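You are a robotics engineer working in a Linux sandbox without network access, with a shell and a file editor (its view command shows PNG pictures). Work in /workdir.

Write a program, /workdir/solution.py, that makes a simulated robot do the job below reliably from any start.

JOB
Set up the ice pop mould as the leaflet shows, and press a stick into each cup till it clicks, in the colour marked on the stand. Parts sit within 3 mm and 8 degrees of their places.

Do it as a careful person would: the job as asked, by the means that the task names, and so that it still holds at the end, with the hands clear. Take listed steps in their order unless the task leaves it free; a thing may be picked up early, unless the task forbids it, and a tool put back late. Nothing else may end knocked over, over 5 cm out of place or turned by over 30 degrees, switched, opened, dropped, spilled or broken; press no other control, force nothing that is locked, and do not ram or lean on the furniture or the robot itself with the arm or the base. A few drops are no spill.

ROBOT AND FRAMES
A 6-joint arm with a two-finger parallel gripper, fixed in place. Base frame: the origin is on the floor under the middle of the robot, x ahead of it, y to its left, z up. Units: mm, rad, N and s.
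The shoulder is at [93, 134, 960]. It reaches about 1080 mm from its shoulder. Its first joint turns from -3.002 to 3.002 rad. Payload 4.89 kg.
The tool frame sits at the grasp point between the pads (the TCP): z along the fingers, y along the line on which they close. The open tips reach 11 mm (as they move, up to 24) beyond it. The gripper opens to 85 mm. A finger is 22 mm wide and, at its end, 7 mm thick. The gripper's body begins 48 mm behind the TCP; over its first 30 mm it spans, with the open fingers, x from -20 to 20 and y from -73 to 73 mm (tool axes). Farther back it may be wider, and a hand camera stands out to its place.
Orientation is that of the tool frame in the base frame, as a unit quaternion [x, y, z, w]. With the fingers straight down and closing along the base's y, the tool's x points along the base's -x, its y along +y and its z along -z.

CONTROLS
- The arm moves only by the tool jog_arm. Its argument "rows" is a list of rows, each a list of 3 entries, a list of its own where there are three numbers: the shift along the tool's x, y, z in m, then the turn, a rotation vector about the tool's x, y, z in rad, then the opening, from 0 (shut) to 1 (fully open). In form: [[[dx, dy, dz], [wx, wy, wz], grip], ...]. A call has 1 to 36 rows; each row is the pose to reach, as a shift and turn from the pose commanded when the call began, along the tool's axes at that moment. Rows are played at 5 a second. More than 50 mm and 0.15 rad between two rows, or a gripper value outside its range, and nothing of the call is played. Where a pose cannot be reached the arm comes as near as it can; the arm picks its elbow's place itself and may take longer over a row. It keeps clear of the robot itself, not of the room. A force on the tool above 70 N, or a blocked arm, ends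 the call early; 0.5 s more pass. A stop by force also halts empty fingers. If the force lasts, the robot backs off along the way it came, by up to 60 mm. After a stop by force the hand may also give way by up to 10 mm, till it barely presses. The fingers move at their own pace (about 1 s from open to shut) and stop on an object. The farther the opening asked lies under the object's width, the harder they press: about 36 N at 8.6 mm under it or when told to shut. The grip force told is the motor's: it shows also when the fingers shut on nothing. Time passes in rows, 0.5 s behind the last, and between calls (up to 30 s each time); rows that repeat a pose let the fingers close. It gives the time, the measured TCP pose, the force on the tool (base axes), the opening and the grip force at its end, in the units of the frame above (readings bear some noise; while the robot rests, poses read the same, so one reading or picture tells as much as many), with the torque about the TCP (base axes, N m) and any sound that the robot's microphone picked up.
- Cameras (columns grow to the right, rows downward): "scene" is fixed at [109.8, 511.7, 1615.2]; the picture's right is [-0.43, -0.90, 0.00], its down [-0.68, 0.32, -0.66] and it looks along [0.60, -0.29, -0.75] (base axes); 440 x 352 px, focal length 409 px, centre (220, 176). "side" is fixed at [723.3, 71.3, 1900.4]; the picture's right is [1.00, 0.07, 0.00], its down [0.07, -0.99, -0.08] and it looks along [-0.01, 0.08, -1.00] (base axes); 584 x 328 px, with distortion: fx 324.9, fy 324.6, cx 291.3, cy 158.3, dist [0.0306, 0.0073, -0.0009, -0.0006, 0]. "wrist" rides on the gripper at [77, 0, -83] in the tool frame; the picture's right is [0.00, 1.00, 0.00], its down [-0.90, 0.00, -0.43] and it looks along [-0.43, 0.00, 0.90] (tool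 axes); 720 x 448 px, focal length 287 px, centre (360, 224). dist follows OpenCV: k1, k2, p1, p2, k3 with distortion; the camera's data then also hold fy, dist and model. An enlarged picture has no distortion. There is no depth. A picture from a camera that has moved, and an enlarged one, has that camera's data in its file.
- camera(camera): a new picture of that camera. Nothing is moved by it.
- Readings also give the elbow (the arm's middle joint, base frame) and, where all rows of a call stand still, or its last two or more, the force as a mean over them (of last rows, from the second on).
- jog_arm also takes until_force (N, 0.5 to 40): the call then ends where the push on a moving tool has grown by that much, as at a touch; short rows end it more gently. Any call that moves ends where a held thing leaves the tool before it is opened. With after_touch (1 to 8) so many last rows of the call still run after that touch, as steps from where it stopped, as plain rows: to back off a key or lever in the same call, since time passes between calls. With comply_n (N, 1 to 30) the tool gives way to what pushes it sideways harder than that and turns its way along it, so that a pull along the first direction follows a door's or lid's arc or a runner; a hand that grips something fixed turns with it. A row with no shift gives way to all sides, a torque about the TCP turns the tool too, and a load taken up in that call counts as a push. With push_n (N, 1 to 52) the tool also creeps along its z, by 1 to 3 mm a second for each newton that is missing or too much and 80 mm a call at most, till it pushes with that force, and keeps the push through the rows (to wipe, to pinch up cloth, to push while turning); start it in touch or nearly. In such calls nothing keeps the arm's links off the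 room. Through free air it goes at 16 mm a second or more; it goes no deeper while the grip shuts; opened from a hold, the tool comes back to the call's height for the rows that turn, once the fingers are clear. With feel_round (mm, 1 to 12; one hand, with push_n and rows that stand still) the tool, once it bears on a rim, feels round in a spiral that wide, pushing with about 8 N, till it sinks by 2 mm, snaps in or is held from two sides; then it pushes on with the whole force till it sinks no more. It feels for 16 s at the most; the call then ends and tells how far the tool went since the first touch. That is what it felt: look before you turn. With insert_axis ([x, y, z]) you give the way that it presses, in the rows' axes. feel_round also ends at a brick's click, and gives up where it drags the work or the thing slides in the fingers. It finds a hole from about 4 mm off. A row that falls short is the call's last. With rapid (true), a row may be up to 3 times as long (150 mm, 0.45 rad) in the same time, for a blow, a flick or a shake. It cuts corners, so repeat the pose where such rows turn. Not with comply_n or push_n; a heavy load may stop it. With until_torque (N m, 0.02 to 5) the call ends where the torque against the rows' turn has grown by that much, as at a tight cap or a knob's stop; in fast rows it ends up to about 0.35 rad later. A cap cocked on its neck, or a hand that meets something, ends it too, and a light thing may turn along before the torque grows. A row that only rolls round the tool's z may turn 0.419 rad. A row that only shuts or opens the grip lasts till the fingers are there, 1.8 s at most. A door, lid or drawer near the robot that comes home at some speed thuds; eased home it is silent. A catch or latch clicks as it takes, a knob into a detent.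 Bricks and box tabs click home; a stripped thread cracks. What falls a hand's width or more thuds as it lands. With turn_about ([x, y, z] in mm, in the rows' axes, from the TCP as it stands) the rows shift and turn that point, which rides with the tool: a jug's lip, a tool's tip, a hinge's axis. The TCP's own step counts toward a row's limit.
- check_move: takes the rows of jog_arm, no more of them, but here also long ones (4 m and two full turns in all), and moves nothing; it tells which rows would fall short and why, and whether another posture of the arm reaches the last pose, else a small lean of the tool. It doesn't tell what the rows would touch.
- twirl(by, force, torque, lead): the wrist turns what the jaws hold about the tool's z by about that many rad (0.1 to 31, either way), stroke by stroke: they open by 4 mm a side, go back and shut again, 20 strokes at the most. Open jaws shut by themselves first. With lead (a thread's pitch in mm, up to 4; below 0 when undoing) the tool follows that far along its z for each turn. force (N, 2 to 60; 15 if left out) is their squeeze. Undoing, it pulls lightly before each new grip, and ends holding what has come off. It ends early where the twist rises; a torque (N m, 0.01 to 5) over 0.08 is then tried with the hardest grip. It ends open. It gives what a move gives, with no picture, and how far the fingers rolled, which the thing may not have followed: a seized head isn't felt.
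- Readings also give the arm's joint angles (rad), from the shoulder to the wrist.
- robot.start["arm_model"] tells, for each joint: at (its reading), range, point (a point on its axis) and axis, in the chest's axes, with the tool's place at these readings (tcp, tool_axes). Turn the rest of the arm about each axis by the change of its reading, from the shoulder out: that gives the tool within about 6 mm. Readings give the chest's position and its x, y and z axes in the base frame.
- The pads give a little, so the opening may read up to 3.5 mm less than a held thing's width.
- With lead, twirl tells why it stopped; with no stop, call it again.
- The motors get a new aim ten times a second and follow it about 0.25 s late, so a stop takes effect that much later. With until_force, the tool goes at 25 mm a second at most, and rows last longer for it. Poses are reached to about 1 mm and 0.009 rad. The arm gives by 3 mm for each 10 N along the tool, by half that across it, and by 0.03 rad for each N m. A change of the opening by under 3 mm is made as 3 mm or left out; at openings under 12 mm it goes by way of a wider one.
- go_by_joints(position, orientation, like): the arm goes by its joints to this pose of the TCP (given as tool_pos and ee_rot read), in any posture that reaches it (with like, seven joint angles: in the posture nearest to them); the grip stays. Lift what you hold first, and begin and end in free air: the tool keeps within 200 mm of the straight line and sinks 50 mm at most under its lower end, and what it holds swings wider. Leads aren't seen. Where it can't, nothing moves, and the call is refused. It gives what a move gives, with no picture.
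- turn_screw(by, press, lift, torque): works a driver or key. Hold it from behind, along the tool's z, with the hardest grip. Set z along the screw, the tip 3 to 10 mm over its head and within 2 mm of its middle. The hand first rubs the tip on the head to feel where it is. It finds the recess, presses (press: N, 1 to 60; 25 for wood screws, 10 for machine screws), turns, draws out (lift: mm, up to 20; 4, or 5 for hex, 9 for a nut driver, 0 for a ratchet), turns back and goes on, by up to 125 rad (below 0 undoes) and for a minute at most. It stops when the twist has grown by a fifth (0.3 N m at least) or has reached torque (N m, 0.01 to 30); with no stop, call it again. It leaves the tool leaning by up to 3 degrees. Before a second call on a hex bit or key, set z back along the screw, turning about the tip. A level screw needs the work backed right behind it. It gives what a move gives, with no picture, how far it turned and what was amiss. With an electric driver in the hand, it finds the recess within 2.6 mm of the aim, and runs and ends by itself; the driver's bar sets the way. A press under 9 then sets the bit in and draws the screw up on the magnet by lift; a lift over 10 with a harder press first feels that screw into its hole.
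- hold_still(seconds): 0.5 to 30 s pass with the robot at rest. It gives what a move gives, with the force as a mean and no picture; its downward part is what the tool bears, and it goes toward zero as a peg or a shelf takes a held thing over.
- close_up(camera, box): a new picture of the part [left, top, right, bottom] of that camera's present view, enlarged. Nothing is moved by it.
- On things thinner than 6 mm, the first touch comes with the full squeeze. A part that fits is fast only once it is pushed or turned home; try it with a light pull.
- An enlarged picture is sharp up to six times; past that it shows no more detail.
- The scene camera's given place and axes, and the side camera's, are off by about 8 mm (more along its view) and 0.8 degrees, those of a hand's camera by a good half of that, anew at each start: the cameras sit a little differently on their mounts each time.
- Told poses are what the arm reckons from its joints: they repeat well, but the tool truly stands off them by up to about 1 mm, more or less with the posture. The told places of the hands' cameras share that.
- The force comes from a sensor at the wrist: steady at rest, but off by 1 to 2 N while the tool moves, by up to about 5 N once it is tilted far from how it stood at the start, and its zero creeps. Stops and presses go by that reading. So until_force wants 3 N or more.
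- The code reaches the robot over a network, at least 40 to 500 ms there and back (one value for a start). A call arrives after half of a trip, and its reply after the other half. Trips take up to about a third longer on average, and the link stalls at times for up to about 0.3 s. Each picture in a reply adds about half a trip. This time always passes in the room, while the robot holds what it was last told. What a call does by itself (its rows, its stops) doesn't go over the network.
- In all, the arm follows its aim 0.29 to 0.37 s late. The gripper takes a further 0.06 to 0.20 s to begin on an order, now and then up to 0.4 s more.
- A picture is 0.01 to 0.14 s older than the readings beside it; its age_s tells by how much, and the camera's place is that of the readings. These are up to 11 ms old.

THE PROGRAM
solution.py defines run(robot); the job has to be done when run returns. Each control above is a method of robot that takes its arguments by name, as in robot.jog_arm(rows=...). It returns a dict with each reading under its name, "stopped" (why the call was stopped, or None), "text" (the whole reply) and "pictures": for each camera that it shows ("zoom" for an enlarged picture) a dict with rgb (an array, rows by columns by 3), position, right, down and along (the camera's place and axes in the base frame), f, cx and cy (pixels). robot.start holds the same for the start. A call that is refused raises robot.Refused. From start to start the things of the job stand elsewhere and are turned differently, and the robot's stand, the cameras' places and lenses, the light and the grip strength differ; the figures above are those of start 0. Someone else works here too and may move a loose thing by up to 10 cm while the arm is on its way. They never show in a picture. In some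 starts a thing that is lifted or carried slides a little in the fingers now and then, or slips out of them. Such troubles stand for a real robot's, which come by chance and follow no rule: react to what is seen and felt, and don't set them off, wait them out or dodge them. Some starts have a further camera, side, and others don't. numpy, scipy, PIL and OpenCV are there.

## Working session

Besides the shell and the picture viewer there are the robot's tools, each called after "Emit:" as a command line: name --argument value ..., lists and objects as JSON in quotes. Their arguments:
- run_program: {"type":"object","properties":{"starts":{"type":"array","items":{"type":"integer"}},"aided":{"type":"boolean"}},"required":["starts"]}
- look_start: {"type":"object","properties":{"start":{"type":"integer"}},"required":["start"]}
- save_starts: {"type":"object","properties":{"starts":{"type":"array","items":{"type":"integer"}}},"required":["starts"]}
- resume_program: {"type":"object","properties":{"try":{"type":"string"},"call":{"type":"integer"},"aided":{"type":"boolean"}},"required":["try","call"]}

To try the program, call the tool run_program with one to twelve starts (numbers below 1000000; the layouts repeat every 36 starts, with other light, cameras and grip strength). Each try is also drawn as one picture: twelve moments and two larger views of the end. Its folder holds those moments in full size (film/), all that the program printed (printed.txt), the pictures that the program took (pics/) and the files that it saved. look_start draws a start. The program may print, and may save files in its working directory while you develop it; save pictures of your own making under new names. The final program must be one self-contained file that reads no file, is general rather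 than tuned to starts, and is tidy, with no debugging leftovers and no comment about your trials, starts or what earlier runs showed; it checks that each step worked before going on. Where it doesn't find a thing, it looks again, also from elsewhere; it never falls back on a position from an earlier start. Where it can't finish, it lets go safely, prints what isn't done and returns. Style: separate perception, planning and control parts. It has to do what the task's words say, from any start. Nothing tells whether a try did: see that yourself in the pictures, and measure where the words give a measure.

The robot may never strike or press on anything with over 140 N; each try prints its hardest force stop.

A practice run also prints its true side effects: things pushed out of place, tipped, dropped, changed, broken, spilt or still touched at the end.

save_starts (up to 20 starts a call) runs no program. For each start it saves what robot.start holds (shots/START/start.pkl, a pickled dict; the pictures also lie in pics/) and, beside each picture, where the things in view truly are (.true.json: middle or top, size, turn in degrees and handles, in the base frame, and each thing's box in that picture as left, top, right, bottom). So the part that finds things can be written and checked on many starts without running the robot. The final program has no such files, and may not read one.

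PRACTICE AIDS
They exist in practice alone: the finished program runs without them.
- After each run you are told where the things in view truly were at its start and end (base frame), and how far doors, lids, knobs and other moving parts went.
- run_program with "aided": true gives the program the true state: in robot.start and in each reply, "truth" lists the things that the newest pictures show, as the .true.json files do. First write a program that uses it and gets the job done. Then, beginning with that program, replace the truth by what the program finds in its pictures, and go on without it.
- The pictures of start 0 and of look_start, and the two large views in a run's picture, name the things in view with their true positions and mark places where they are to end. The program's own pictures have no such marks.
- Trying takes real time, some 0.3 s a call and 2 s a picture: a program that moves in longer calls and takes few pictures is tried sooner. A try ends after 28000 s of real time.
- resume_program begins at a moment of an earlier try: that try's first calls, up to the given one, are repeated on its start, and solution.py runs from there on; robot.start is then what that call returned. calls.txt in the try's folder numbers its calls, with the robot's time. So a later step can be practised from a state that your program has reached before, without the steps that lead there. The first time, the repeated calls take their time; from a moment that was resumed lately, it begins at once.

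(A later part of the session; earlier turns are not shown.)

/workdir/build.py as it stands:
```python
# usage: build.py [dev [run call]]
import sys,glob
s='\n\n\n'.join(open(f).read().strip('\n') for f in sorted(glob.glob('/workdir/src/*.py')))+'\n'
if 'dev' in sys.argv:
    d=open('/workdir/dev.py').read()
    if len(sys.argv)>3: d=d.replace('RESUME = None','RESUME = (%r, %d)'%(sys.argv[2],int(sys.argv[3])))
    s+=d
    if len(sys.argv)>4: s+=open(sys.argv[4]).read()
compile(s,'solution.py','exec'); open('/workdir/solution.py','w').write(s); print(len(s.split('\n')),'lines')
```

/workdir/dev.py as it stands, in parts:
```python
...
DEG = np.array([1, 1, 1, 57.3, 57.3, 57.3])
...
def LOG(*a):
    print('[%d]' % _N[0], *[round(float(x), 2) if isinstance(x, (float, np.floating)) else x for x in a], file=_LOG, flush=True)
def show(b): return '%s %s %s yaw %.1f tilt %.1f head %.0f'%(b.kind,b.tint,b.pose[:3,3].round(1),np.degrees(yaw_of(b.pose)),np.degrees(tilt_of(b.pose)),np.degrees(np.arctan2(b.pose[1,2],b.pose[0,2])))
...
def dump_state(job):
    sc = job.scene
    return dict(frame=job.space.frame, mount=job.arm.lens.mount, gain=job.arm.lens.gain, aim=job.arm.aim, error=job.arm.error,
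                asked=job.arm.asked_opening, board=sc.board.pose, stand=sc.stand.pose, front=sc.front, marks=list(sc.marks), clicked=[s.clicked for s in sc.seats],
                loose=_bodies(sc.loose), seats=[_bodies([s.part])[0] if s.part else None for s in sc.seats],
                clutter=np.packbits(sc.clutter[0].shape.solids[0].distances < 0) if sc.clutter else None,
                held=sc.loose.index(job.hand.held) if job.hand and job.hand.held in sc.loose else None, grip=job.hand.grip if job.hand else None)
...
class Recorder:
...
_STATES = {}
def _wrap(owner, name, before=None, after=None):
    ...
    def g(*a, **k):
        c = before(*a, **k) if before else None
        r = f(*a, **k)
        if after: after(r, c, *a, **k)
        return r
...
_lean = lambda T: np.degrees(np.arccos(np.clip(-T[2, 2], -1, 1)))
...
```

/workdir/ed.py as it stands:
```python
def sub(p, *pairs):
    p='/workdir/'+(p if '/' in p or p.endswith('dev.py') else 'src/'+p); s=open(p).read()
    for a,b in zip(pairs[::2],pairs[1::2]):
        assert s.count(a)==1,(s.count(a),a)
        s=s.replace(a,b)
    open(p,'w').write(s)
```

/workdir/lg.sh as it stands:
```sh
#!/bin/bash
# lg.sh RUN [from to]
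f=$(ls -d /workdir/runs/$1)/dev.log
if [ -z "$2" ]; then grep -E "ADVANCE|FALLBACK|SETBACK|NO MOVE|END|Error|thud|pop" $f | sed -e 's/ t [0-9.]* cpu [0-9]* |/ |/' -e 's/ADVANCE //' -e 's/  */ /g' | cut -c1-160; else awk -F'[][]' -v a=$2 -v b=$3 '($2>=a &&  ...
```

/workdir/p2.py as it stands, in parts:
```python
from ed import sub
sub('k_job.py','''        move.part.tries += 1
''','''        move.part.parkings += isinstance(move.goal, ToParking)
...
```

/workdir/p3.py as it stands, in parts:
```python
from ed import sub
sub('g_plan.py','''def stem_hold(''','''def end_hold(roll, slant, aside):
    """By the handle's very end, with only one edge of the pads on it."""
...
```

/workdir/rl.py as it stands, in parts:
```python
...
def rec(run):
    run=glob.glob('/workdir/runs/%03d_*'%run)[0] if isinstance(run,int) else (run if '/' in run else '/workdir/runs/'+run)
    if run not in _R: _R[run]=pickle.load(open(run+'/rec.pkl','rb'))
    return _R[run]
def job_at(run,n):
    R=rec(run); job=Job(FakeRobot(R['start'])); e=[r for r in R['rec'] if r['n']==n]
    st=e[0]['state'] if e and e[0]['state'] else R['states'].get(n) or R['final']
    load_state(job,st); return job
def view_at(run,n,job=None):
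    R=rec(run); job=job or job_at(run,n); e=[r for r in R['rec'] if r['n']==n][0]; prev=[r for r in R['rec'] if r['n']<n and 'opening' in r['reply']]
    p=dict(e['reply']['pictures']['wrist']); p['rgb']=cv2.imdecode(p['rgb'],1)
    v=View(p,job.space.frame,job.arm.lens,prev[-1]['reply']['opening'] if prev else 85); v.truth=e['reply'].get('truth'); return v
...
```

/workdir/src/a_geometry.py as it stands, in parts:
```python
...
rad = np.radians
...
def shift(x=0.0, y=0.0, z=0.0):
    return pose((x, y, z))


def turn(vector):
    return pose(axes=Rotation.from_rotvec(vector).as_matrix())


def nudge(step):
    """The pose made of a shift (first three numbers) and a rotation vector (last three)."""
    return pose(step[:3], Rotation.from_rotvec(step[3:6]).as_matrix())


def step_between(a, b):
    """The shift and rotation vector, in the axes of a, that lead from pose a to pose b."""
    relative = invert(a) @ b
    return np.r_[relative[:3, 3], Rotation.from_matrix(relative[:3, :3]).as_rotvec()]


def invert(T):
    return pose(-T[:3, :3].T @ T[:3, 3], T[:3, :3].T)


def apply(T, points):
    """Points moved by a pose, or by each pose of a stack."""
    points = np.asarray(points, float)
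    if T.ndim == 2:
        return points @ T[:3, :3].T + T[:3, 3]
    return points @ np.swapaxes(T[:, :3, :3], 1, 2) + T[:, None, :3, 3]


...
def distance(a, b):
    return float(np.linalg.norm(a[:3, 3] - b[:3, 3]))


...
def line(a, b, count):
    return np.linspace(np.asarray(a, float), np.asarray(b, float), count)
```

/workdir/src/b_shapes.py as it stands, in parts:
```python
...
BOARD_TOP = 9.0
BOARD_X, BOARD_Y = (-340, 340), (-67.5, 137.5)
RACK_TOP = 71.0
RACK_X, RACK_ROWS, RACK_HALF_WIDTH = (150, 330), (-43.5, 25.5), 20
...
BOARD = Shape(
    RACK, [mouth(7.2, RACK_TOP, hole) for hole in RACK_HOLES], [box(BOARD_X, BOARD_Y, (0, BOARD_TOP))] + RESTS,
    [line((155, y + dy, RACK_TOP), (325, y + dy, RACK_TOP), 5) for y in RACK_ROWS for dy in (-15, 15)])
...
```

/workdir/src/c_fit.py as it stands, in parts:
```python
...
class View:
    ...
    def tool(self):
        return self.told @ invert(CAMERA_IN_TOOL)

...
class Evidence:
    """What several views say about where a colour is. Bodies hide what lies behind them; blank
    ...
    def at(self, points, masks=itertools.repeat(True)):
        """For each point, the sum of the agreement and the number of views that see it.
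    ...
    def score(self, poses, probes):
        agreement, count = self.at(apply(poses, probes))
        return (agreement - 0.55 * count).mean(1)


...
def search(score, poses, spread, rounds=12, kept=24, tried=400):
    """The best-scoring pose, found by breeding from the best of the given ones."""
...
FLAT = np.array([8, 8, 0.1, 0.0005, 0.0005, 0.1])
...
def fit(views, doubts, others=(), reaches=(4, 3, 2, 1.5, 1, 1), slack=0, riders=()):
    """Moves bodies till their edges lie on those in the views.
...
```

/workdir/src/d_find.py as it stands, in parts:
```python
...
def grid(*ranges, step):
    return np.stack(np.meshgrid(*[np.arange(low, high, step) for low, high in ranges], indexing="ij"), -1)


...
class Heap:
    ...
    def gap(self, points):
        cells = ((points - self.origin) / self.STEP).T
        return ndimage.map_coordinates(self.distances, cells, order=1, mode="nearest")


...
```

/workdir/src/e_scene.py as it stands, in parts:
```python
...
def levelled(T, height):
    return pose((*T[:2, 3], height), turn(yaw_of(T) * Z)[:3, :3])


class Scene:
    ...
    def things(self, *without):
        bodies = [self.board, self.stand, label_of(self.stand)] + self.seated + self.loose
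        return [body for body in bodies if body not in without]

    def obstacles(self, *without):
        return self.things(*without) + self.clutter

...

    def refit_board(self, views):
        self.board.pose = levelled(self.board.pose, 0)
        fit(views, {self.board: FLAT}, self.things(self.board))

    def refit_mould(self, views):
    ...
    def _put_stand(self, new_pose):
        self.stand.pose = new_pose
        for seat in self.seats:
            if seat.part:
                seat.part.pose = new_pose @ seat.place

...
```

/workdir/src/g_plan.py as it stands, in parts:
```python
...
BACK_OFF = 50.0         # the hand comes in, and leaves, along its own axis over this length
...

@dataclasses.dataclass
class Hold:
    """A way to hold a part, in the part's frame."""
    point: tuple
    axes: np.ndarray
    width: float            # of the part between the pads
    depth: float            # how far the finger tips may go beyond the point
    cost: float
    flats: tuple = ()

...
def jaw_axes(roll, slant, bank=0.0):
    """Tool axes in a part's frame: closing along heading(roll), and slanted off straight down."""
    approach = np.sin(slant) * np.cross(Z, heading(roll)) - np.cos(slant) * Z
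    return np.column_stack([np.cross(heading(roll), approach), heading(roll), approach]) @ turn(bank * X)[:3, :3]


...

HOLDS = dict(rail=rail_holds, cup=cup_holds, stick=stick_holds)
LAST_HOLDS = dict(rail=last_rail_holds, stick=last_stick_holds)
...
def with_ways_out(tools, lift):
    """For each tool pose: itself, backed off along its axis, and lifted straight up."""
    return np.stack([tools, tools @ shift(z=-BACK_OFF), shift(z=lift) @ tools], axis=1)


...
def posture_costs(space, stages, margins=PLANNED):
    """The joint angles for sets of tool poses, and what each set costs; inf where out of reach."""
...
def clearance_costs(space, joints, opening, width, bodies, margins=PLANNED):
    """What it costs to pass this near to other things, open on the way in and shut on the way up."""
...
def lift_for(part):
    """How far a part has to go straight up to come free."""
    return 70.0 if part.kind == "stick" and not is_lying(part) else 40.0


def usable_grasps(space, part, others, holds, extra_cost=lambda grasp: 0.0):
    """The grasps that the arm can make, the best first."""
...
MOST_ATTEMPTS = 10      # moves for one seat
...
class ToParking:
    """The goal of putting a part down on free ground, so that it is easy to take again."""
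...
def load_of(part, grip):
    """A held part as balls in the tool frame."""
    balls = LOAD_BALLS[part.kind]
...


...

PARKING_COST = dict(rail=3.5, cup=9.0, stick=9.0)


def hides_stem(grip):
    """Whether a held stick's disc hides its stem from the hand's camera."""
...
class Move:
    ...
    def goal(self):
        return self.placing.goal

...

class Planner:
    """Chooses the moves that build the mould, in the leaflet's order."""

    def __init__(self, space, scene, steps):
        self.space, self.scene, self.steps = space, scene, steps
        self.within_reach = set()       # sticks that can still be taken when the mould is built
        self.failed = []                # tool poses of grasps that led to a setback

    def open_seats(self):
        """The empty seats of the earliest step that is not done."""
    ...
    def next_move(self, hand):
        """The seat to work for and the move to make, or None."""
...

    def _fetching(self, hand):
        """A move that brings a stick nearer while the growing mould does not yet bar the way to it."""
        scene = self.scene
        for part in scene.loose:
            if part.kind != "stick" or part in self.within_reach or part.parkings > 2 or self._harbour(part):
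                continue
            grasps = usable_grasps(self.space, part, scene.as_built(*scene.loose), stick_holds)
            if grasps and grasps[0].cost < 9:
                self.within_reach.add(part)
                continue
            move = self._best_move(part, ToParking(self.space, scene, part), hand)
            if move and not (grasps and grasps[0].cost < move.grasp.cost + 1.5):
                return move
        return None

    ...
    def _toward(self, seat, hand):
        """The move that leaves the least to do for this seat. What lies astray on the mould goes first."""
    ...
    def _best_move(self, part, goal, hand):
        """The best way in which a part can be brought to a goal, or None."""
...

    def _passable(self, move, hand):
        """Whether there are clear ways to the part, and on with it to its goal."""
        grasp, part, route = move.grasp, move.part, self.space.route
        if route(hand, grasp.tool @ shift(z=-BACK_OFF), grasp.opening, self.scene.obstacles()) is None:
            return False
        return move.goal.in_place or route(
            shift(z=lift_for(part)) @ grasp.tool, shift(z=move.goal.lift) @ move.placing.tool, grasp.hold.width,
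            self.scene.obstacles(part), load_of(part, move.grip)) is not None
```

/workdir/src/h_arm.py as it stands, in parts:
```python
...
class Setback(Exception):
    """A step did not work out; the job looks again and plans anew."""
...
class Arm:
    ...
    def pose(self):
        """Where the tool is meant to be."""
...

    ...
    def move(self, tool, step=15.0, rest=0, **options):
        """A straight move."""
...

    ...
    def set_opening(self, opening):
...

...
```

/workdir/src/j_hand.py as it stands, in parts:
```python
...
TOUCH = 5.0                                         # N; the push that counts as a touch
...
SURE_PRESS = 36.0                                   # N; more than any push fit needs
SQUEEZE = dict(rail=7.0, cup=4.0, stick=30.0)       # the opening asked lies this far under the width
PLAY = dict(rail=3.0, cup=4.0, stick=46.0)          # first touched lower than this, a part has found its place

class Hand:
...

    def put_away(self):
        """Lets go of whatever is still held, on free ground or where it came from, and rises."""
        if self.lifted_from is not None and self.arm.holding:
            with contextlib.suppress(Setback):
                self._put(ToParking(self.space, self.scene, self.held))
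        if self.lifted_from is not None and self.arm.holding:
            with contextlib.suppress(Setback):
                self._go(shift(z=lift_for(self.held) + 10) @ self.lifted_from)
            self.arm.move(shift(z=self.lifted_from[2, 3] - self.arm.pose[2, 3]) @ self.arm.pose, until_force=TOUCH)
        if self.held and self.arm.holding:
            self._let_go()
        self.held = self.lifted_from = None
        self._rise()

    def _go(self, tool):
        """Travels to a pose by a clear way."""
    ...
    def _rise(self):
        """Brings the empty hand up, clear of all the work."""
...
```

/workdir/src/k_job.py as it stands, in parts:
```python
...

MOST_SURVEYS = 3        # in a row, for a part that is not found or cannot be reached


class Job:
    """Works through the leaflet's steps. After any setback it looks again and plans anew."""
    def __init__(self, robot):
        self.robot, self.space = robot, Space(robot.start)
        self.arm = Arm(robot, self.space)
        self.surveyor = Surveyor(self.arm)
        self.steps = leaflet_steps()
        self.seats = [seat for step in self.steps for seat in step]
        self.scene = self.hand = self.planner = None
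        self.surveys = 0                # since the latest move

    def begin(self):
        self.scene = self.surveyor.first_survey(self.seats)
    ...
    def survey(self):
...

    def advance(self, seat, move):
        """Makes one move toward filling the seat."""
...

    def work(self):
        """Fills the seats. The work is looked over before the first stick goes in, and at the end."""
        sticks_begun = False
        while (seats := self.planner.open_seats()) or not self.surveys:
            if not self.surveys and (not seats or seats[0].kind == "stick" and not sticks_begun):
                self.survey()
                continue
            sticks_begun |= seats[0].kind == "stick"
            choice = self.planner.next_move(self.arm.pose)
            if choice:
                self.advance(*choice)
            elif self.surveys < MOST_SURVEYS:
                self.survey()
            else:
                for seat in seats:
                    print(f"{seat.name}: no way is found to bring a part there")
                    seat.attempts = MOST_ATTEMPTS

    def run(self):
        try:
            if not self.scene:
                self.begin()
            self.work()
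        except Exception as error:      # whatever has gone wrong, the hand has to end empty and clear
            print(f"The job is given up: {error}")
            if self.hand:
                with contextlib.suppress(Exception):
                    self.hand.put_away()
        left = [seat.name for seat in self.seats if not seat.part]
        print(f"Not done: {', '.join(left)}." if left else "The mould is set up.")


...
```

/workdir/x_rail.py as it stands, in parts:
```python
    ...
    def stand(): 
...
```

View /tmp/a.png

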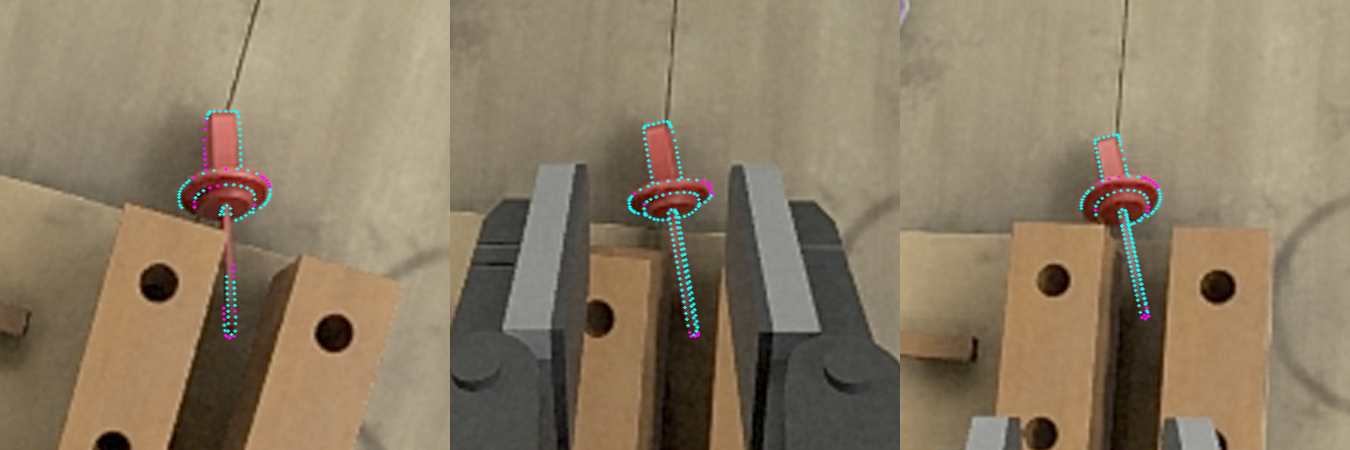

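```bash
cd /workdir && cat > t30.py <<'EOF'
exec(open('/workdir/rl.py').read())
run='025_start45'; job=job_at(run,485); sc=job.scene; sp=job.space; part=sc.loose[0]; pl=job.planner
b0,s0=sc.board.pose.copy(),sc.stand.pose.copy()
def d(g):
    return 'pt%s lean %.0f op %d c %.1f'%(np.round(g.hold.point),np.degrees(np.arccos(-g.tool[2,2])),g.opening,g.cost)
for dx,dy in ((-20,0),(-30,0),(-45,0),(-60,0),(-80,0),(-100,0),(-130,0)):
    sc.board.pose=shift(dx,dy)@b0; sc._put_stand(shift(dx,dy)@s0); t=time.time()
    m=pl._best_move(part,ToParking(sp,sc,part),job.arm.pose)
    print(dx,dy,m and (d(m.grasp),'%.1f'%m.placing.cost,m.placing.part[:3,3].round()),'%.1fs'%(time.time()-t))
EOF
OMP_NUM_THREADS=1 python3 t30.py; sed -n 150,265p src/f_space.py; cat dev.py
```

```text
-20 0 None 5.1s
-30 0 None 5.0s
-45 0 ('pt[  0   0 -25] lean 31 op 24 c 4.2', '3.1', array([-325.,  225.,   20.])) 3.2s
-60 0 ('pt[  0   0 -42] lean 31 op 24 c 3.8', '3.2', array([-300.,  225.,   20.])) 3.0s
-80 0 ('pt[  0   0 -25] lean 44 op 24 c 3.8', '3.1', array([-320.,  225.,   20.])) 3.0s
-100 0 ('pt[  0   0 -25] lean 35 op 24 c 3.3', '3.3', array([-300.,  225.,   20.])) 2.8s
-130 0 ('pt[  0   0 -25] lean 35 op 24 c 3.3', '3.2', array([-210.,  185.,   20.])) 2.6s

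    def route(self, start, goal, opening, bodies, load=None, tight=None):
        """The lowest clear path from one tool pose to another, or None. An empty hand travels high.
        Less room is enough near the tight poses; unless others are given, these are the path's ends."""
        ends, tight = self.joints([start, goal]), np.array(tight or [start, goal])
        if not np.isfinite(ends).all():
            return None
        at_hand = (self.gaps(self.joints(tight), opening, bodies, load) - 1.5).clip(max=3)
        heights = (0, 110, 140, 170, 200, 228, 260, 330, 420)[2 * (load is None and distance(start, goal) > 100):]
        for straight, height in sorted(itertools.product((True, False), heights),
                                       key=lambda option: option[1] + 120 * (not option[0])):
            stops = [ends[0], self.raised(start, height), self.raised(goal, height), ends[1]]
            if any(stop is None for stop in stops):
                continue
            legs = [self.along(a, b, straight) for a, b in zip(stops, stops[1:])]
            if any(leg is None for leg in legs):
                continue
            joints = np.vstack(legs)
            tools = self.tools(joints)
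            aside = np.linalg.norm(tools[:, None, :2, 3] - tight[:, :2, 3], axis=-1)
            needed = (at_hand + 0.25 * aside[..., None]).min(1).clip(max=ROOM)
            if (self.gaps(joints, opening, bodies, load) >= needed).all():
                return tools
        return None

    def carrying_route(self, start, goal, opening, bodies, load, front):
        """Of the direct route and those by way of the middle of the table, the one that best keeps
        a held part low and away from the table's edge, or None."""
        paths = [self.route(start, goal, opening, bodies, load)]
        xs = () if alike(start, goal, 60, 0.5) else (start[0, 3], (start[0, 3] + goal[0, 3]) / 2)
        heights = np.arange(min(start[2, 3], goal[2, 3], 200), 260, 15)
        for x, y, like in itertools.product(xs, (40, 130), (start, goal)):
            vias = np.array([pose((x, y, z), like[:3, :3]) for z in heights])
            vias = vias[self.allowed(self.joints(vias))]
            for via in vias[self.gaps(self.joints(vias), opening, bodies, load).min(1) > ROOM + 3][:1]:
                legs = [self.route(a, b, opening, bodies, load, [start, goal]) for a, b in ((start, via), (via, goal))]
                paths.append(None if any(leg is None for leg in legs) else np.concatenate(legs))
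        return min((path for path in paths if path is not None), default=None,
                   key=lambda path: fall_risk(path, load, front))


def paced(tools, step, angle=0.13):
    """Poses along a path, one for each row, starting and ending softly."""
    steps = np.array([step_between(a, b) for a, b in zip(tools, tools[1:])])
    effort = np.maximum(np.linalg.norm(steps[:, :3], axis=1) / step, np.linalg.norm(steps[:, 3:], axis=1) / angle)
    progress = np.r_[0, np.cumsum(effort + 1e-9)]
    count = int(np.ceil(progress[-1]))
    speeds = np.r_[1 / 3, 2 / 3, np.ones(count - 2), 2 / 3, 1 / 3] if count > 2 else np.ones(count)
    places = np.interp(np.cumsum(speeds) / speeds.sum() * progress[-1], progress, np.arange(len(tools)))
    index = np.minimum(places.astype(int), len(steps) - 1)
    return [tools[i] @ nudge(steps[i] * (place - i)) for i, place in zip(index, places)]


def fall_risk(path, load, front):
    """Grows with the time that a held part spends near the table's edge or high over it, and with the path's length."""
    places = apply(np.array(paced(path, CARRY_STEP)), load[:, :3])
    return np.sum(np.exp(-edge_distance(places, front).min(1) / (20 + 0.25 * places[..., 2].min(1))) + 0.03)


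def ball_gaps(centres, radii, bodies):
    """The least gap between each set of balls and each body, up to FAR."""
    result = np.full((len(centres), len(bodies)), FAR)
    top = max((apply(body.pose, body.shape.corners)[:, 2].max() for body in bodies), default=0)
    sets, balls = np.nonzero(centres[..., 2] - radii < top + FAR)
    points, sizes = centres[sets, balls], radii[balls]

    def box_gap(places, low, high):
        return np.linalg.norm(np.maximum(np.maximum(low - places, places - high), 0), axis=1)

    for column, body in enumerate(bodies):
        corners = apply(body.pose, body.shape.corners)
        near = np.flatnonzero(box_gap(points, corners.min(0), corners.max(0)) - sizes < FAR)
        local = apply(invert(body.pose), points[near])
        for solid in body.shape.solids:
            gap = box_gap(local, solid.low, solid.high) - sizes[near]
            close = gap < FAR / 2
            gap[close] = np.maximum(solid.gap(local[close]) - sizes[near][close],
                                    np.where(gap[close] > -sizes[near][close], gap[close], -np.inf))
            np.minimum.at(result[:, column], sets[near], gap)
    return result


def aimed(eye, target, roll):
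    """The tool pose whose camera, at the eye, sees the target a little above the fingers."""
    camera = pose(eye, axes_from(np.subtract(target, eye), np.cross(-Z, heading(roll))))
    return camera @ turn(-0.2 * X) @ invert(CAMERA_IN_TOOL)


def overview_poses(space, eye, target, roll):
    """Reachable tool poses near a wanted view, the nearest first."""
    inward = unit((space.shoulder - eye) * (1, 1, 0))
    tools = np.array([aimed(eye + pull * inward, target, roll + rad(extra))
                      for pull in range(0, 400, 20) for extra in (0, 15, -15, 30, -30)])
    return tools[space.allowed(space.joints(tools), 2.0)]


def in_sight(tools, places):
    """For each tool pose, which places its camera sees well, clear of the fingers."""
    local = np.array([apply(invert(tool @ CAMERA_IN_TOOL), places) for tool in tools])
    across, down = np.moveaxis(local[..., :2] / local[..., 2:].clip(min=1), -1, 0)
    return (np.abs(across) < 1.1) & (-0.65 < down) & (down < 0.15) & (np.linalg.norm(local, axis=-1) < 650)


def further_overviews(space, places, taken):
    """Reachable tool poses that see places which the poses taken so far see too seldom, the best first."""
    eyes = grid((-480, 481), (-180, 181), (420, 421), step=120.0).reshape(-1, 3)
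    tools = np.array([aimed(eye, (eye[0] + aside, 30, 0), roll)
                      for eye in eyes for aside in (-150, 0, 150) for roll in rad(np.arange(0, 360, 30))])
    tools = tools[space.allowed(space.joints(tools), 2.0)]
    lacking = np.maximum(3 - in_sight(taken, places).sum(0), 0) ** 2
    gains = in_sight(tools, places) @ lacking
    for tool in taken:
        gains[np.linalg.norm(tools[:, :3, 3] - tool[:3, 3], axis=1) < 100] = 0
    return tools[np.argsort(-gains)[:np.count_nonzero(gains)]]




# ---------------------------------------------------------------- development wrapper
import pickle, traceback, time as _time
MAXCALLS, MAXSETBACKS, _SB = 900, 8, [0]
_LOG = open('dev.log', 'w'); _REC = []; _N = [0]
DEG = np.array([1, 1, 1, 57.3, 57.3, 57.3])
np.set_printoptions(precision=1, suppress=True, linewidth=200)
def LOG(*a):
    print('[%d]' % _N[0], *[round(float(x), 2) if isinstance(x, (float, np.floating)) else x for x in a], file=_LOG, flush=True)
def show(b): return '%s %s %s yaw %.1f tilt %.1f head %.0f'%(b.kind,b.tint,b.pose[:3,3].round(1),np.degrees(yaw_of(b.pose)),np.degrees(tilt_of(b.pose)),np.degrees(np.arctan2(b.pose[1,2],b.pose[0,2])))
def _bodies(bs): return [(b.kind, b.tint, b.pose.copy()) for b in bs if b.kind != 'clutter']
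def dump_state(job):
    sc = job.scene
    return dict(frame=job.space.frame, mount=job.arm.lens.mount, gain=job.arm.lens.gain, aim=job.arm.aim, error=job.arm.error,
                asked=job.arm.asked_opening, board=sc.board.pose, stand=sc.stand.pose, front=sc.front, marks=list(sc.marks), clicked=[s.clicked for s in sc.seats],
                loose=_bodies(sc.loose), seats=[_bodies([s.part])[0] if s.part else None for s in sc.seats],
                clutter=np.packbits(sc.clutter[0].shape.solids[0].distances < 0) if sc.clutter else None,
                held=sc.loose.index(job.hand.held) if job.hand and job.hand.held in sc.loose else None, grip=job.hand.grip if job.hand else None)
def load_state(job, d):
    job.space.frame = d['frame']; a = job.arm; a.lens.mount, a.lens.gain, a.aim, a.error, a.asked_opening = d['mount'], d['gain'], d['aim'], d['error'], d['asked']
    mk = lambda k, t, P: Body(k, SHAPES[k], P, t)
    sc = job.scene = Scene([s for st in job.steps for s in st], Body('board', BOARD, d['board'], 'wood'), mk('stand', 'white', d['stand']), [mk(*b) for b in d['loose']], d['front'])
    sc.marks = d['marks']
    for s, b in zip(sc.seats, d['seats']): s.part = b and mk(*b)
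    if d['clutter'] is not None:
        g = grid(*AREA, (5, 340), step=Heap.STEP); f = np.unpackbits(d['clutter'])[:g[..., 0].size].reshape(g.shape[:-1]) > 0
        sc.clutter = [Body('clutter', Shape(plain=[Heap(g, f)]), np.eye(4))]
    job.hand = Hand(a, sc); job.planner = Planner(job.space, sc, job.steps); job.surveys = 1
    for s, c in zip(sc.seats, d.get('clicked', [])): s.clicked = c
    if d['held'] is not None: job.hand.held, job.hand.grip = sc.loose[d['held']], d['grip']
class Recorder:
    def __init__(self, robot):
        self._r = robot; self.start = robot.start; self.Refused = robot.Refused; self.job = None
    def __getattr__(self, name):
        def call(**kw):
            _N[0] += 1
            if len(_REC) > MAXCALLS or _SB[0] > MAXSETBACKS: raise KeyboardInterrupt('development limit')
            state = dump_state(self.job) if name == 'camera' and self.job and self.job.scene else None
            r = getattr(self._r, name)(**kw)
            opts = {k: v for k, v in kw.items() if k != 'rows'}
            if name == 'jog_arm':
                extra = [l for l in r['text'].split('\n') if l.split(':')[0] not in ('time', 'tool_pos', 'ee_rot', 'ft_force', 'mean force', 'torque', 'opening', 'finger_force', 'joint angles', 'elbow', 'chest position', 'chest axes', 'truth') and not l.startswith('joints allow')]
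                if opts or extra or not np.any(kw['rows'][-1][0]) or np.abs(kw['rows'][-1][0]).max() < 1e-6:
                    F = invert(self.job.space.frame)
                    LOG('    jog', len(kw['rows']), opts, 't', r['time'], apply(F, r['tool_pos']), 'F', F[:3, :3] @ r['ft_force'], 'op', r['opening'], 'ff', r['finger_force'], ' / '.join(e.replace('the force on the tool changed by as much as was asked', 'force').split('; the commanded')[0] for e in extra)[:200])
            rec = {k: v for k, v in r.items() if k != 'pictures'}
            rec['pictures'] = {k: dict(p, rgb=cv2.imencode('.png', p['rgb'])[1]) for k, p in r.get('pictures', {}).items()}
            _REC.append(dict(n=_N[0], name=name, kw=kw, reply=rec, state=state, frame=self.job.space.frame))
            return r
        return call
_STATES = {}
def _wrap(owner, name, before=None, after=None):
    f = owner[name] if isinstance(owner, dict) else getattr(owner, name)
    def g(*a, **k):
        c = before(*a, **k) if before else None
        r = f(*a, **k)
        if after: after(r, c, *a, **k)
        return r
    if isinstance(owner, dict): owner[name] = g
    else: setattr(owner, name, g)
_Q = [None, None]; _INSURVEY = [False]
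def _setq(i):
    def f(r, *a, **k): _Q[i] = r
    return f
def _best(r, *a, **k): _Q[0] = r if _Q[0] is None or r[0] > _Q[0][0] else _Q[0]
_wrap(globals(), 'refine', after=_best); _wrap(globals(), 'shown_share', after=_setq(1))
def _conf(r, c, views, body, *a, **k):
    if not _INSURVEY[0] or not r: LOG('   confirm', r, show(body), 'moved', step_between(c, body.pose) * DEG, 'edges %.2f/%d' % _Q[0], 'share %.2f/%.2f' % _Q[1])
_wrap(globals(), 'confirm', before=lambda v, b, *a, **k: (_Q.__setitem__(0, None), b.pose.copy())[1], after=_conf)
_wrap(Scene, 'follow_mould', after=lambda r, c, s, *v: LOG('   follow', s.stand.pose[:3, 3]))
_wrap(Scene, 'refit_mould', before=lambda s, v: s.stand.pose.copy(), after=lambda r, c, s, v: LOG('   mould', r, s.stand.pose[:3, 3], 'yaw %.2f' % np.degrees(yaw_of(s.stand.pose))))
def _upd(r, c, s, v):
    _INSURVEY[0] = False
    LOG('SURVEY', len(v), 'views; marks', s.marks, 'seated', len(s.seated), 'loose', len(s.loose), 'board', s.board.pose[:2, 3], 'yaw %.1f' % np.degrees(yaw_of(s.board.pose)))
    for b in s.loose: LOG('     ', show(b))
_wrap(Scene, 'update', before=lambda s, v: _INSURVEY.__setitem__(0, True), after=_upd)
_lean = lambda T: np.degrees(np.arccos(np.clip(-T[2, 2], -1, 1)))
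def _adv(job, seat, m):
    _STATES[_N[0]] = dump_state(job); grip = invert(m.grasp.tool) @ m.part.pose; f = m.grasp.hold.flats
    LOG('ADVANCE', seat.name, 't', job.arm.reply['time'], 'cpu %.0f' % _time.process_time(), '|', show(m.part), '->', type(m.goal).__name__ + ' loosely' * m.goal.loosely + ' in place' * m.goal.in_place,
        'stem' * (f is STEM_FLATS) + 'disc' * bool(m.grasp.hold.width == DISC_TOP), 'cost %.1f+%.1f w %.0f/%.0f slant %.0f lean %.0f/%.0f' % (m.grasp.cost, m.placing.cost, m.grasp.hold.width, m.grasp.opening, np.degrees(slant_of(grip)), _lean(m.grasp.tool), _lean(m.placing.tool)))
_wrap(Job, 'advance', before=_adv)
_oldwork = Job.work
def _work(self):
    try: _oldwork(self)
    except Exception: LOG(traceback.format_exc()); raise
Job.work = _work
_wrap(Planner, 'next_move', after=lambda r, c, *a: r is None and LOG('NO MOVE'))
_wrap(Scene, 'put_in', after=lambda r, c, s, p, seat: LOG('  SEATED', seat.name))
_wrap(Hand, '_hover', after=lambda r, c, h, g: LOG('   hover:', '' if r.goal is g else 'FALLBACK ' + type(r.goal).__name__, 'tool', r.tool[:3, 3], 'part', r.part[:3, 3], 'lean %.0f' % _lean(r.tool), 'grip', h.grip[:3, 3], 'slant %.1f' % np.degrees(slant_of(h.grip)), 'off', step_between(h.arm.pose, shift(z=r.goal.lift) @ r.tool) * DEG))
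_wrap(Surveyor, '_reframe', after=lambda r, c, s, P, *a, **k: LOG('reframe', step_between(np.eye(4), P) * DEG))
_oldinit = Setback.__init__
def _sb(self, *a): _oldinit(self, *a); LOG('SETBACK', *a); _SB[0] += 0 if isinstance(self, SecondThought) else 1
Setback.__init__ = _sb
RESUME = None
def run(robot):
    rec = Recorder(robot)
    if RESUME:
        old = pickle.load(open('/workdir/runs/%s/rec.pkl' % RESUME[0], 'rb'))
        rec.start = dict(old['start'], **robot.start); rec.start['arm_model'] = old['start']['arm_model']; _N[0] = RESUME[1]
    job = rec.job = Job(rec)
    if RESUME: load_state(job, old['states'][RESUME[1]])
    try: experiment(job, rec) if 'experiment' in globals() else job.run()
    except BaseException:
        LOG(traceback.format_exc()); print(traceback.format_exc()[-300:])
    finally:
        pickle.dump(dict(rec=_REC, states=_STATES, start=dict(rec.start), final=dump_state(job) if job.scene else None), open('rec.pkl', 'wb'))
        LOG('END cpu %.0f' % _time.process_time())
```

```bash
cd /workdir && cat > /tmp/e.py <<'EOF'
import sys; sys.path.insert(0,'/workdir')
from ed import sub
sub('e_scene.py','''    def refit_board(self, views):
        self.board.pose = levelled(self.board.pose, 0)
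        fit(views, {self.board: FLAT}, self.things(self.board))
''','''    def on_table(self):
        """The loose parts that rest on the table itself."""
        return [part for part in self.loose if apply(part.pose, part.shape.corners)[:, 2].min() < BOARD_TOP / 2]

    def shift_board(self, way):
        """Moves the board, and all that stands on it."""
        left_behind = self.on_table()
        for body in [self.board] + [part for part in self.loose if part not in left_behind]:
            body.pose = way @ body.pose
        self._put_stand(way @ self.stand.pose)

    def refit_board(self, views):
        """Fits the board; if it is not where it was thought to be, its rack is searched for by colour."""
        board, others = self.board, self.things(self.board)
        board.pose = levelled(board.pose, 0)
        edges, count = fit(views, {board: FLAT}, others)[board]
        if edges < 0.5 and count > 100:
            wood, offsets = Evidence(views, "wood"), grid((-120, 121), (-120, 121), (0, 1), step=10.0).reshape(-1, 3)
            seeds = np.array([pose(offset) @ board.pose for offset in offsets])
            trial = board.at(search(lambda poses: wood.score(poses, BOARD.probes), seeds, (6, 6, 0, 0, 0, 0.05)))
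            if fit(views, {trial: FLAT}, reaches=(10, 8, 6, 4, 3, 2, 1.5, 1))[trial][0] > max(edges + 0.1, 0.5):
                board.pose = trial.pose
''')
sub('g_plan.py','''HOLDS = dict(rail''','''def rack_holds(board):
    """On the block of the rack that lies near the board's middle line."""
    for x, slant in itertools.product((190, 215, 240, 265), rad(np.arange(-50, 51, 10))):
        yield Hold((x, RACK_ROWS[1], RACK_TOP), jaw_axes(np.pi / 2, slant), 2 * RACK_HALF_WIDTH, 14.0, abs(slant))


HOLDS = dict(rail''','''PARKING_COST = dict(rail=3.5, cup=9.0, stick=9.0)
''','''PARKING_COST = dict(rail=3.5, cup=9.0, stick=9.0)
SLIDE_LENGTHS = (48.0, 70.0, 100.0)
BOARD_FRINGE = np.vstack([BOARD.edges[:, 0]] + [line((x, BOARD_Y[0], 5), (x, BOARD_Y[1], 5), 60) for x in BOARD_X])
''','''class Planner:
''','''@dataclasses.dataclass
class Slide:
    """A shift of the whole board along the table, by a grip on its rack."""
    grasp: Grasp
    way: np.ndarray


class Planner:
''','''    def _fetching(self, hand):
''','''    def freeing_slide(self, hand):
        """The shortest slide of the board toward the robot that lets the hand get at a part beside it, or None."""
        scene = self.scene
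        inward = scene.board.pose[:3, 0] * np.sign(apply(invert(scene.board.pose), self.space.shoulder)[0])
        for way in (pose(length * inward) for length in SLIDE_LENGTHS):
            slide = self.slide(way, hand)
            if slide:
                scene.shift_board(way)
                helps = any(self._toward(seat, hand) for seat in self.open_seats())
                scene.shift_board(invert(way))
                if helps:
                    return slide
        return None

    def slide(self, way, hand):
        """How to shift the board so without running it into anything, or None."""
        scene, board = self.scene, self.scene.board
        stages = np.array([nudge(share * step_between(np.eye(4), way)) for share in np.linspace(0, 1, 21)])
        swept = apply(stages @ board.pose, BOARD_FRINGE)
        for body in scene.on_table() + scene.clutter:
            gaps = body.gap(swept.reshape(-1, 3)).reshape(swept.shape[:2]).min(1)
            if gaps.min() < min(gaps[0] - 1.5, 5):
                return None
        for grasp in usable_grasps(self.space, board, scene.obstacles(board), rack_holds):
            joints, costs = posture_costs(self.space, with_ways_out(stages @ grasp.tool, lift_for(board)))
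            if np.isfinite(costs + clearance_costs(self.space, joints, grasp.opening, grasp.hold.width,
                                                   scene.clutter)).all() and self._approachable(grasp, hand):
                return Slide(grasp, way)
        return None

    def _fetching(self, hand):
''','''    def _passable(self, move, hand):
        """Whether there are clear ways to the part, and on with it to its goal."""
        grasp, part, route = move.grasp, move.part, self.space.route
        if route(hand, grasp.tool @ shift(z=-BACK_OFF), grasp.opening, self.scene.obstacles()) is None:
            return False
        return move.goal.in_place or route(
            shift(z=lift_for(part)) @ grasp.tool, shift(z=move.goal.lift) @ move.placing.tool, grasp.hold.width,
            self.scene.obstacles(part), load_of(part, move.grip)) is not None''','''    def _approachable(self, grasp, hand):
        start = grasp.tool @ shift(z=-BACK_OFF)
        return self.space.route(hand, start, grasp.opening, self.scene.obstacles()) is not None

    def _passable(self, move, hand):
        """Whether there are clear ways to the part, and on with it to its goal."""
        grasp, part = move.grasp, move.part
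        return self._approachable(grasp, hand) and (move.goal.in_place or self.space.route(
            shift(z=lift_for(part)) @ grasp.tool, shift(z=move.goal.lift) @ move.placing.tool, grasp.hold.width,
            self.scene.obstacles(part), load_of(part, move.grip)) is not None)''')
sub('j_hand.py','''SQUEEZE = dict(rail=7.0, cup=4.0, stick=30.0)       # the opening asked lies this far under the width
''','''BOARD_DRAG = 35.0                                   # N; more than it takes to slide the board
SQUEEZE = dict(rail=7, cup=4, stick=30, board=10)   # the opening asked lies this far under the width
''','''    def put_away(self):
''','''    def slide_board(self, slide):
        """Takes the rack between the fingers and slowly slides the board."""
        arm, grasp = self.arm, slide.grasp
        arm.set_opening(grasp.opening)
        self._go(grasp.tool @ shift(z=-BACK_OFF))
        arrived = arm.move(grasp.tool, until_force=TOUCH)
        if arrived:
            arm.set_opening(grasp.hold.width - SQUEEZE["board"])
            start = arm.pose
            arrived = arm.holding and arm.move(slide.way @ start, step=4.0, rest=2, until_force=BOARD_DRAG)
            self.scene.shift_board(levelled(arm.pose @ invert(start), 0))
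            arm.set_opening(grasp.opening)
        arm.move(arm.pose @ shift(z=-BACK_OFF), rest=2, until_force=2 * TOUCH)
        if not arrived:
            raise Setback("it did not slide all the way")
        self._rise()

    def put_away(self):
''')
sub('k_job.py','''MOST_SURVEYS = 3        # in a row, for a part that is not found or cannot be reached
''','''MOST_SURVEYS = 3        # in a row, for a part that is not found or cannot be reached
MOST_SLIDES = 3         # of the board, out of the way; as many more may bring it back
BOARD_PLAY = 5.0        # this near to where it first lay, the board is in its place
''','''        self.surveys = 0                # since the latest move
''','''        self.surveys = 0                # since the latest move
        self.slides = 0
''','''    def work(self):
        """Fills the seats. The work is looked over before the first stick goes in, and at the end."""
        sticks_begun = False
        while (seats := self.planner.open_seats()) or not self.surveys:
            if not self.surveys and (not seats or seats[0].kind == "stick" and not sticks_begun):
                self.survey()
                continue
            sticks_begun |= seats[0].kind == "stick"
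            choice = self.planner.next_move(self.arm.pose)
            if choice:
                self.advance(*choice)
            elif self.surveys < MOST_SURVEYS:
                self.survey()
            else:
                for seat in seats:
                    print(f"{seat.name}: no way is found to bring a part there")
                    seat.attempts = MOST_ATTEMPTS
''','''    def slide(self, slide):
        """Slides the board, and looks where everything is then."""
        self.slides += 1
        self.surveys = 0
        try:
            self.hand.slide_board(slide)
        except (Setback, self.robot.Refused) as setback:
            print(f"board: {setback}")
            self.hand.put_away()
        self.survey()

    def serve(self, seats):
        """Does the next thing for the open seats: a move, else a new look, else a slide of the board."""
        if choice := self.planner.next_move(self.arm.pose):
            self.advance(*choice)
        elif self.surveys and self.slides < MOST_SLIDES and (slide := self.planner.freeing_slide(self.arm.pose)):
            self.slide(slide)
        elif self.surveys < MOST_SURVEYS:
            self.survey()
        else:
            for seat in seats:
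                print(f"{seat.name}: no way is found to bring a part there")
                seat.attempts = MOST_ATTEMPTS

    @property
    def board_astray(self):
        return self.slides > 0 and distance(self.scene.board.pose, np.eye(4)) > BOARD_PLAY

    def work(self):
        """Fills the seats, and brings the board back if it was slid. The work is looked over
        before the first stick goes in, and at the end."""
        sticks_begun = False
        while True:
            seats = self.planner.open_seats()
            if not self.surveys and (not seats or seats[0].kind == "stick" and not sticks_begun):
                self.survey()
            elif seats:
                sticks_begun |= seats[0].kind == "stick"
                self.serve(seats)
            elif (self.board_astray and self.slides < 2 * MOST_SLIDES
                  and (slide := self.planner.slide(invert(self.scene.board.pose), self.arm.pose))):
                self.slide(slide)
            else:
                return
''','''        left = [seat.name for seat in self.seats if not seat.part]
''','''        left = [seat.name for seat in self.seats if not seat.part] + ["sliding the board back"] * self.board_astray
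''')
sub('dev.py','''_oldwork = Job.work''','''def _sl(job, s):
    _STATES[_N[0]] = dump_state(job); LOG('ADVANCE SLIDE', step_between(np.eye(4), s.way) * DEG, 'hold', s.grasp.hold.point, 'lean %.0f' % _lean(s.grasp.tool), 'op', s.grasp.opening)
_wrap(Job, 'slide', before=_sl)
_oldwork = Job.work''')
EOF
python3 /tmp/e.py; cat > t30.py <<'EOF'
exec(open('/workdir/rl.py').read())
run='025_start45'; job=job_at(run,485); sc=job.scene; sp=job.space; part=sc.loose[0]; pl=job.planner
print([s.name for s in pl.open_seats()], len(sc.on_table()))
t=time.time(); s=pl.freeing_slide(job.arm.pose); print(time.time()-t, s and (s.way[:3,3],s.grasp.hold.point,s.grasp.tool,s.grasp.opening,s.grasp.cost))
# board search test
R=rec(run); ns=[r['n'] for r in R['rec'] if r['name']=='camera'][-10:]; views=[view_at(run,n,job) for n in ns]
print(fit(views,{sc.board:FLAT},sc.things(sc.board)).values())
for off in ((3,0,0),(8,0,0),(15,0,0),(40,0,0),(0,10,0),(30,40,0.1),(-80,-30,-0.15),(0,69,0),(65,0,0)):
    sc.board.pose=shift(off[0],off[1])@turn(off[2]*Z); e=fit(views,{(b:=sc.board.at(sc.board.pose)):FLAT},sc.things(sc.board))[b]; t=time.time(); sc.refit_board(views); print(off,np.round(e,2),show(sc.board),'%.1fs'%(time.time()-t))
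EOF
OMP_NUM_THREADS=1 python3 t30.py; ./lg.sh 025_start45 | tail -8
```

```text
['front left stick'] 1
[376] front right stick | stick green [ 236.6 -111.3 18.1] yaw -58.8 tilt 105.4 head 120 -> ToParking stem cost 2.7+2.8 w 5/24 slant 105 lean 14/2
[392] front right stick | stick green [-400.3 64.7 18.1] yaw -0.8 tilt 107.3 head -180 -> ToSeat loosely cost 3.3+2.6 w 12/40 slant 67 lean 40/67
[409] front right stick | stick green [ 56.2 -31.2 104.9] yaw 76.3 tilt 2.0 head 57 -> ToSeat in place cost 0.4+0.8 w 12/26 slant 0 lean 2/0
[421] NO MOVE
[442] NO MOVE
[465] NO MOVE
[485] NO MOVE
[485] END cpu 446Traceback (most recent call last):
  File "/tmp/e.py", line 29, in <module>
    sub('g_plan.py','''HOLDS = dict(rail''','''def rack_holds(board):
    ~~~^^^^^^^^^^^^^^^^^^^^^^^^^^^^^^^^^^^^^^^^^^^^^^^^^^^^^^^^^^^^^^
        """On the block of the rack that lies near the board's middle line."""
        ^^^^^^^^^^^^^^^^^^^^^^^^^^^^^^^^^^^^^^^^^^^^^^^^^^^^^^^^^^^^^^^^^^^^^^
    ...<64 lines>...
                shift(z=lift_for(part)) @ grasp.tool, shift(z=move.goal.lift) @ move.placing.tool, grasp.hold.width,
                ^^^^^^^^^^^^^^^^^^^^^^^^^^^^^^^^^^^^^^^^^^^^^^^^^^^^^^^^^^^^^^^^^^^^^^^^^^^^^^^^^^^^^^^^^^^^^^^^^^^^
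                self.scene.obstacles(part), load_of(part, move.grip)) is not None)''')
                ^^^^^^^^^^^^^^^^^^^^^^^^^^^^^^^^^^^^^^^^^^^^^^^^^^^^^^^^^^^^^^^^^^^^^^
  File "/workdir/ed.py", line 4, in sub
    assert s.count(a)==1,(s.count(a),a)
           ^^^^^^^^^^^^^
AssertionError: (2, 'HOLDS = dict(rail')
Traceback (most recent call last):
  File "/workdir/t30.py", line 4, in <module>
    t=time.time(); s=pl.freeing_slide(job.arm.pose); print(time.time()-t, s and (s.way[:3,3],s.grasp.hold.point,s.grasp.tool,s.grasp.opening,s.grasp.cost))
                     ^^^^^^^^^^^^^^^^
AttributeError: 'Planner' object has no attribute 'freeing_slide'
```

```bash
cd /workdir && python3 - <<'EOF'
s=open('/tmp/e.py').read()
a=s.index("sub('e_scene.py'"); b=s.index("sub('g_plan.py'")
s=s[:a]+s[b:]
s=s.replace("sub('g_plan.py','''HOLDS = dict(rail''','''def rack_holds","sub('g_plan.py','''HOLDS = dict(rail=rail_holds''','''def rack_holds").replace("HOLDS = dict(rail''','''PARKING_COST","HOLDS = dict(rail=rail_holds''','''PARKING_COST")
exec(s)
EOF
OMP_NUM_THREADS=1 python3 t30.py
```

```text
['front left stick'] 1
3.7476859092712402 (array([-48.  ,  -0.01,   0.  ]), (190, 25.5, 71.0), array([[  0.98,   0.  ,   0.17, 188.51],
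       [  0.  ,  -1.  ,   0.  ,  25.65],
       [  0.17,  -0.  ,  -0.98,  79.53],
       [ -0.  ,  -0.  ,   0.  ,   1.  ]]), 54, np.float64(0.560469573947155))
dict_values([(0.9134328558883206, 2681)])
(3, 0, 0) [   0.91 2680.  ] board wood [-0.1  0.2 -0. ] yaw -0 tilt 0.0 head -9 0.2s
(8, 0, 0) [   0.52 2647.  ] board wood [ 5.3  0.4 -0.1] yaw -0 tilt 0.0 head -10 0.2s
(15, 0, 0) [   0.49 2628.  ] board wood [-0.1  0.2 -0. ] yaw 0 tilt 0.0 head -8 0.5s
(40, 0, 0) [   0.39 2612.  ] board wood [-0.1  0.2 -0. ] yaw 0 tilt 0.0 head -8 0.4s
(0, 10, 0) [   0.27 2831.  ] board wood [-0.1  0.2  0. ] yaw -0 tilt 0.0 head 23 0.5s
(30, 40, 0.1) [   0.12 3006.  ] board wood [-0.1  0.2 -0. ] yaw -0 tilt 0.0 head -12 0.4s
(-80, -30, -0.15) [   0.07 2208.  ] board wood [-0.1  0.2 -0. ] yaw -0 tilt 0.0 head -5 0.4s
(0, 69, 0) [   0.47 3020.  ] board wood [-0.1  0.2  0. ] yaw 0 tilt 0.0 head -23 0.4s
(65, 0, 0) [   0.45 2678.  ] board wood [-0.1  0.2 -0. ] yaw -0 tilt 0.0 head -8 0.4s
```

```bash
cd /workdir && python3 - <<'EOF'
from ed import sub
sub('e_scene.py','if edges < 0.5 and count > 100:','if edges < 0.75 and count > 100:')
EOF
python3 build.py dev 025_start45 409
```

```text
2536 lines
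```

Emit:
resume_program --try "025_start45" --call 409 --aided true

```text
start 45: the program ran to its end; ended at 2576 s after 407 calls; force stops 0; side effects: mould stick is still touched; picture: runs/028_start45/film.png
truly, at the start (base frame, mm): blue rail middle [725.0, 252.0, 766.0], turned -45.0 degrees; blue rail middle [1044.0, -66.0, 766.0], turned -45.0 degrees; mould cup middle [523.0, 183.0, 781.0], turned -130.0 degrees; mould cup middle [592.0, 337.0, 781.0], turned -176.0 degrees; mould cup middle [590.0, 59.0, 781.0], turned -135.0 degrees; mould cup middle [612.0, 181.0, 790.0], turned -69.0 degrees; mould cup middle [474.0, 253.0, 781.0], turned 159.0 degrees; mould cup middle [872.0, 195.0, 781.0], turned -58.0 degrees; red pop stick middle [1058.0, -219.0, 763.0], turned -28.0 degrees; yellow pop stick middle [862.0, -189.0, 762.0], turned 3.0 degrees; green pop stick middle [1056.0, 29.0, 763.0], turned 144.0 degrees; red pop stick middle [979.0, -314.0, 763.0], turned -11.0 degrees; yellow pop stick middle [729.0, -71.0, 763.0], turned -44.0 degrees; green pop stick middle [898.0, -236.0, 763.0], turned 75.0 degrees; mould stand middle [813.0, 21.0, 794.0], turned -45.0 degrees; mould board middle [838.0, 46.0, 775.0], turned -45.0 degrees
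truly, at the end (base frame, mm): blue rail middle [834.0, 50.0, 828.0], turned -45.0 degrees; blue rail middle [790.0, 3.0, 849.0], turned -45.0 degrees; mould cup middle [719.0, 180.0, 765.0], turned -120.0 degrees; mould cup middle [750.0, 46.0, 835.0], turned 151.0 degrees; mould cup middle [793.0, 89.0, 804.0], turned 169.0 degrees; mould cup middle [833.0, 50.0, 804.0], turned -46.0 degrees; mould cup middle [828.0, -32.0, 816.0], turned 118.0 degrees; mould cup middle [874.0, 12.0, 804.0], turned -153.0 degrees; red pop stick middle [751.0, 40.0, 864.0], turned 160.0 degrees; yellow pop stick middle [790.0, 12.0, 857.0], turned -90.0 degrees; green pop stick middle [873.0, 13.0, 834.0], turned 130.0 degrees; red pop stick middle [793.0, 89.0, 834.0], turned 129.0 degrees; yellow pop stick middle [834.0, 49.0, 834.0], turned -54.0 degrees; green pop stick middle [829.0, -37.0, 845.0], turned 144.0 degrees; mould stand middle [812.0, 27.0, 794.0], turned -45.0 degrees; mould board middle [836.0, 52.0, 775.0], turned -45.0 degrees
front rail: the stick is not seen in the fingers
front rail: the stick is not seen in the fingers
back rail: the rail is not seen in the fingers
back rail: the rail is not seen in the fingers
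back rail: the stick is not seen in the fingers
~~~^^^^^^^^^^^^^^^^^^^^^^
  File "solution.py", line 2461, in call
    if len(_REC) > MAXCALLS or _SB[0] > MAXSETBACKS: raise KeyboardInterrupt('development limit')
                                                     ^^^^^^^^^^^^^^^^^^^^^^^^^^^^^^^^^^^^^^^^^^^^
KeyboardInterrupt: development limit
```

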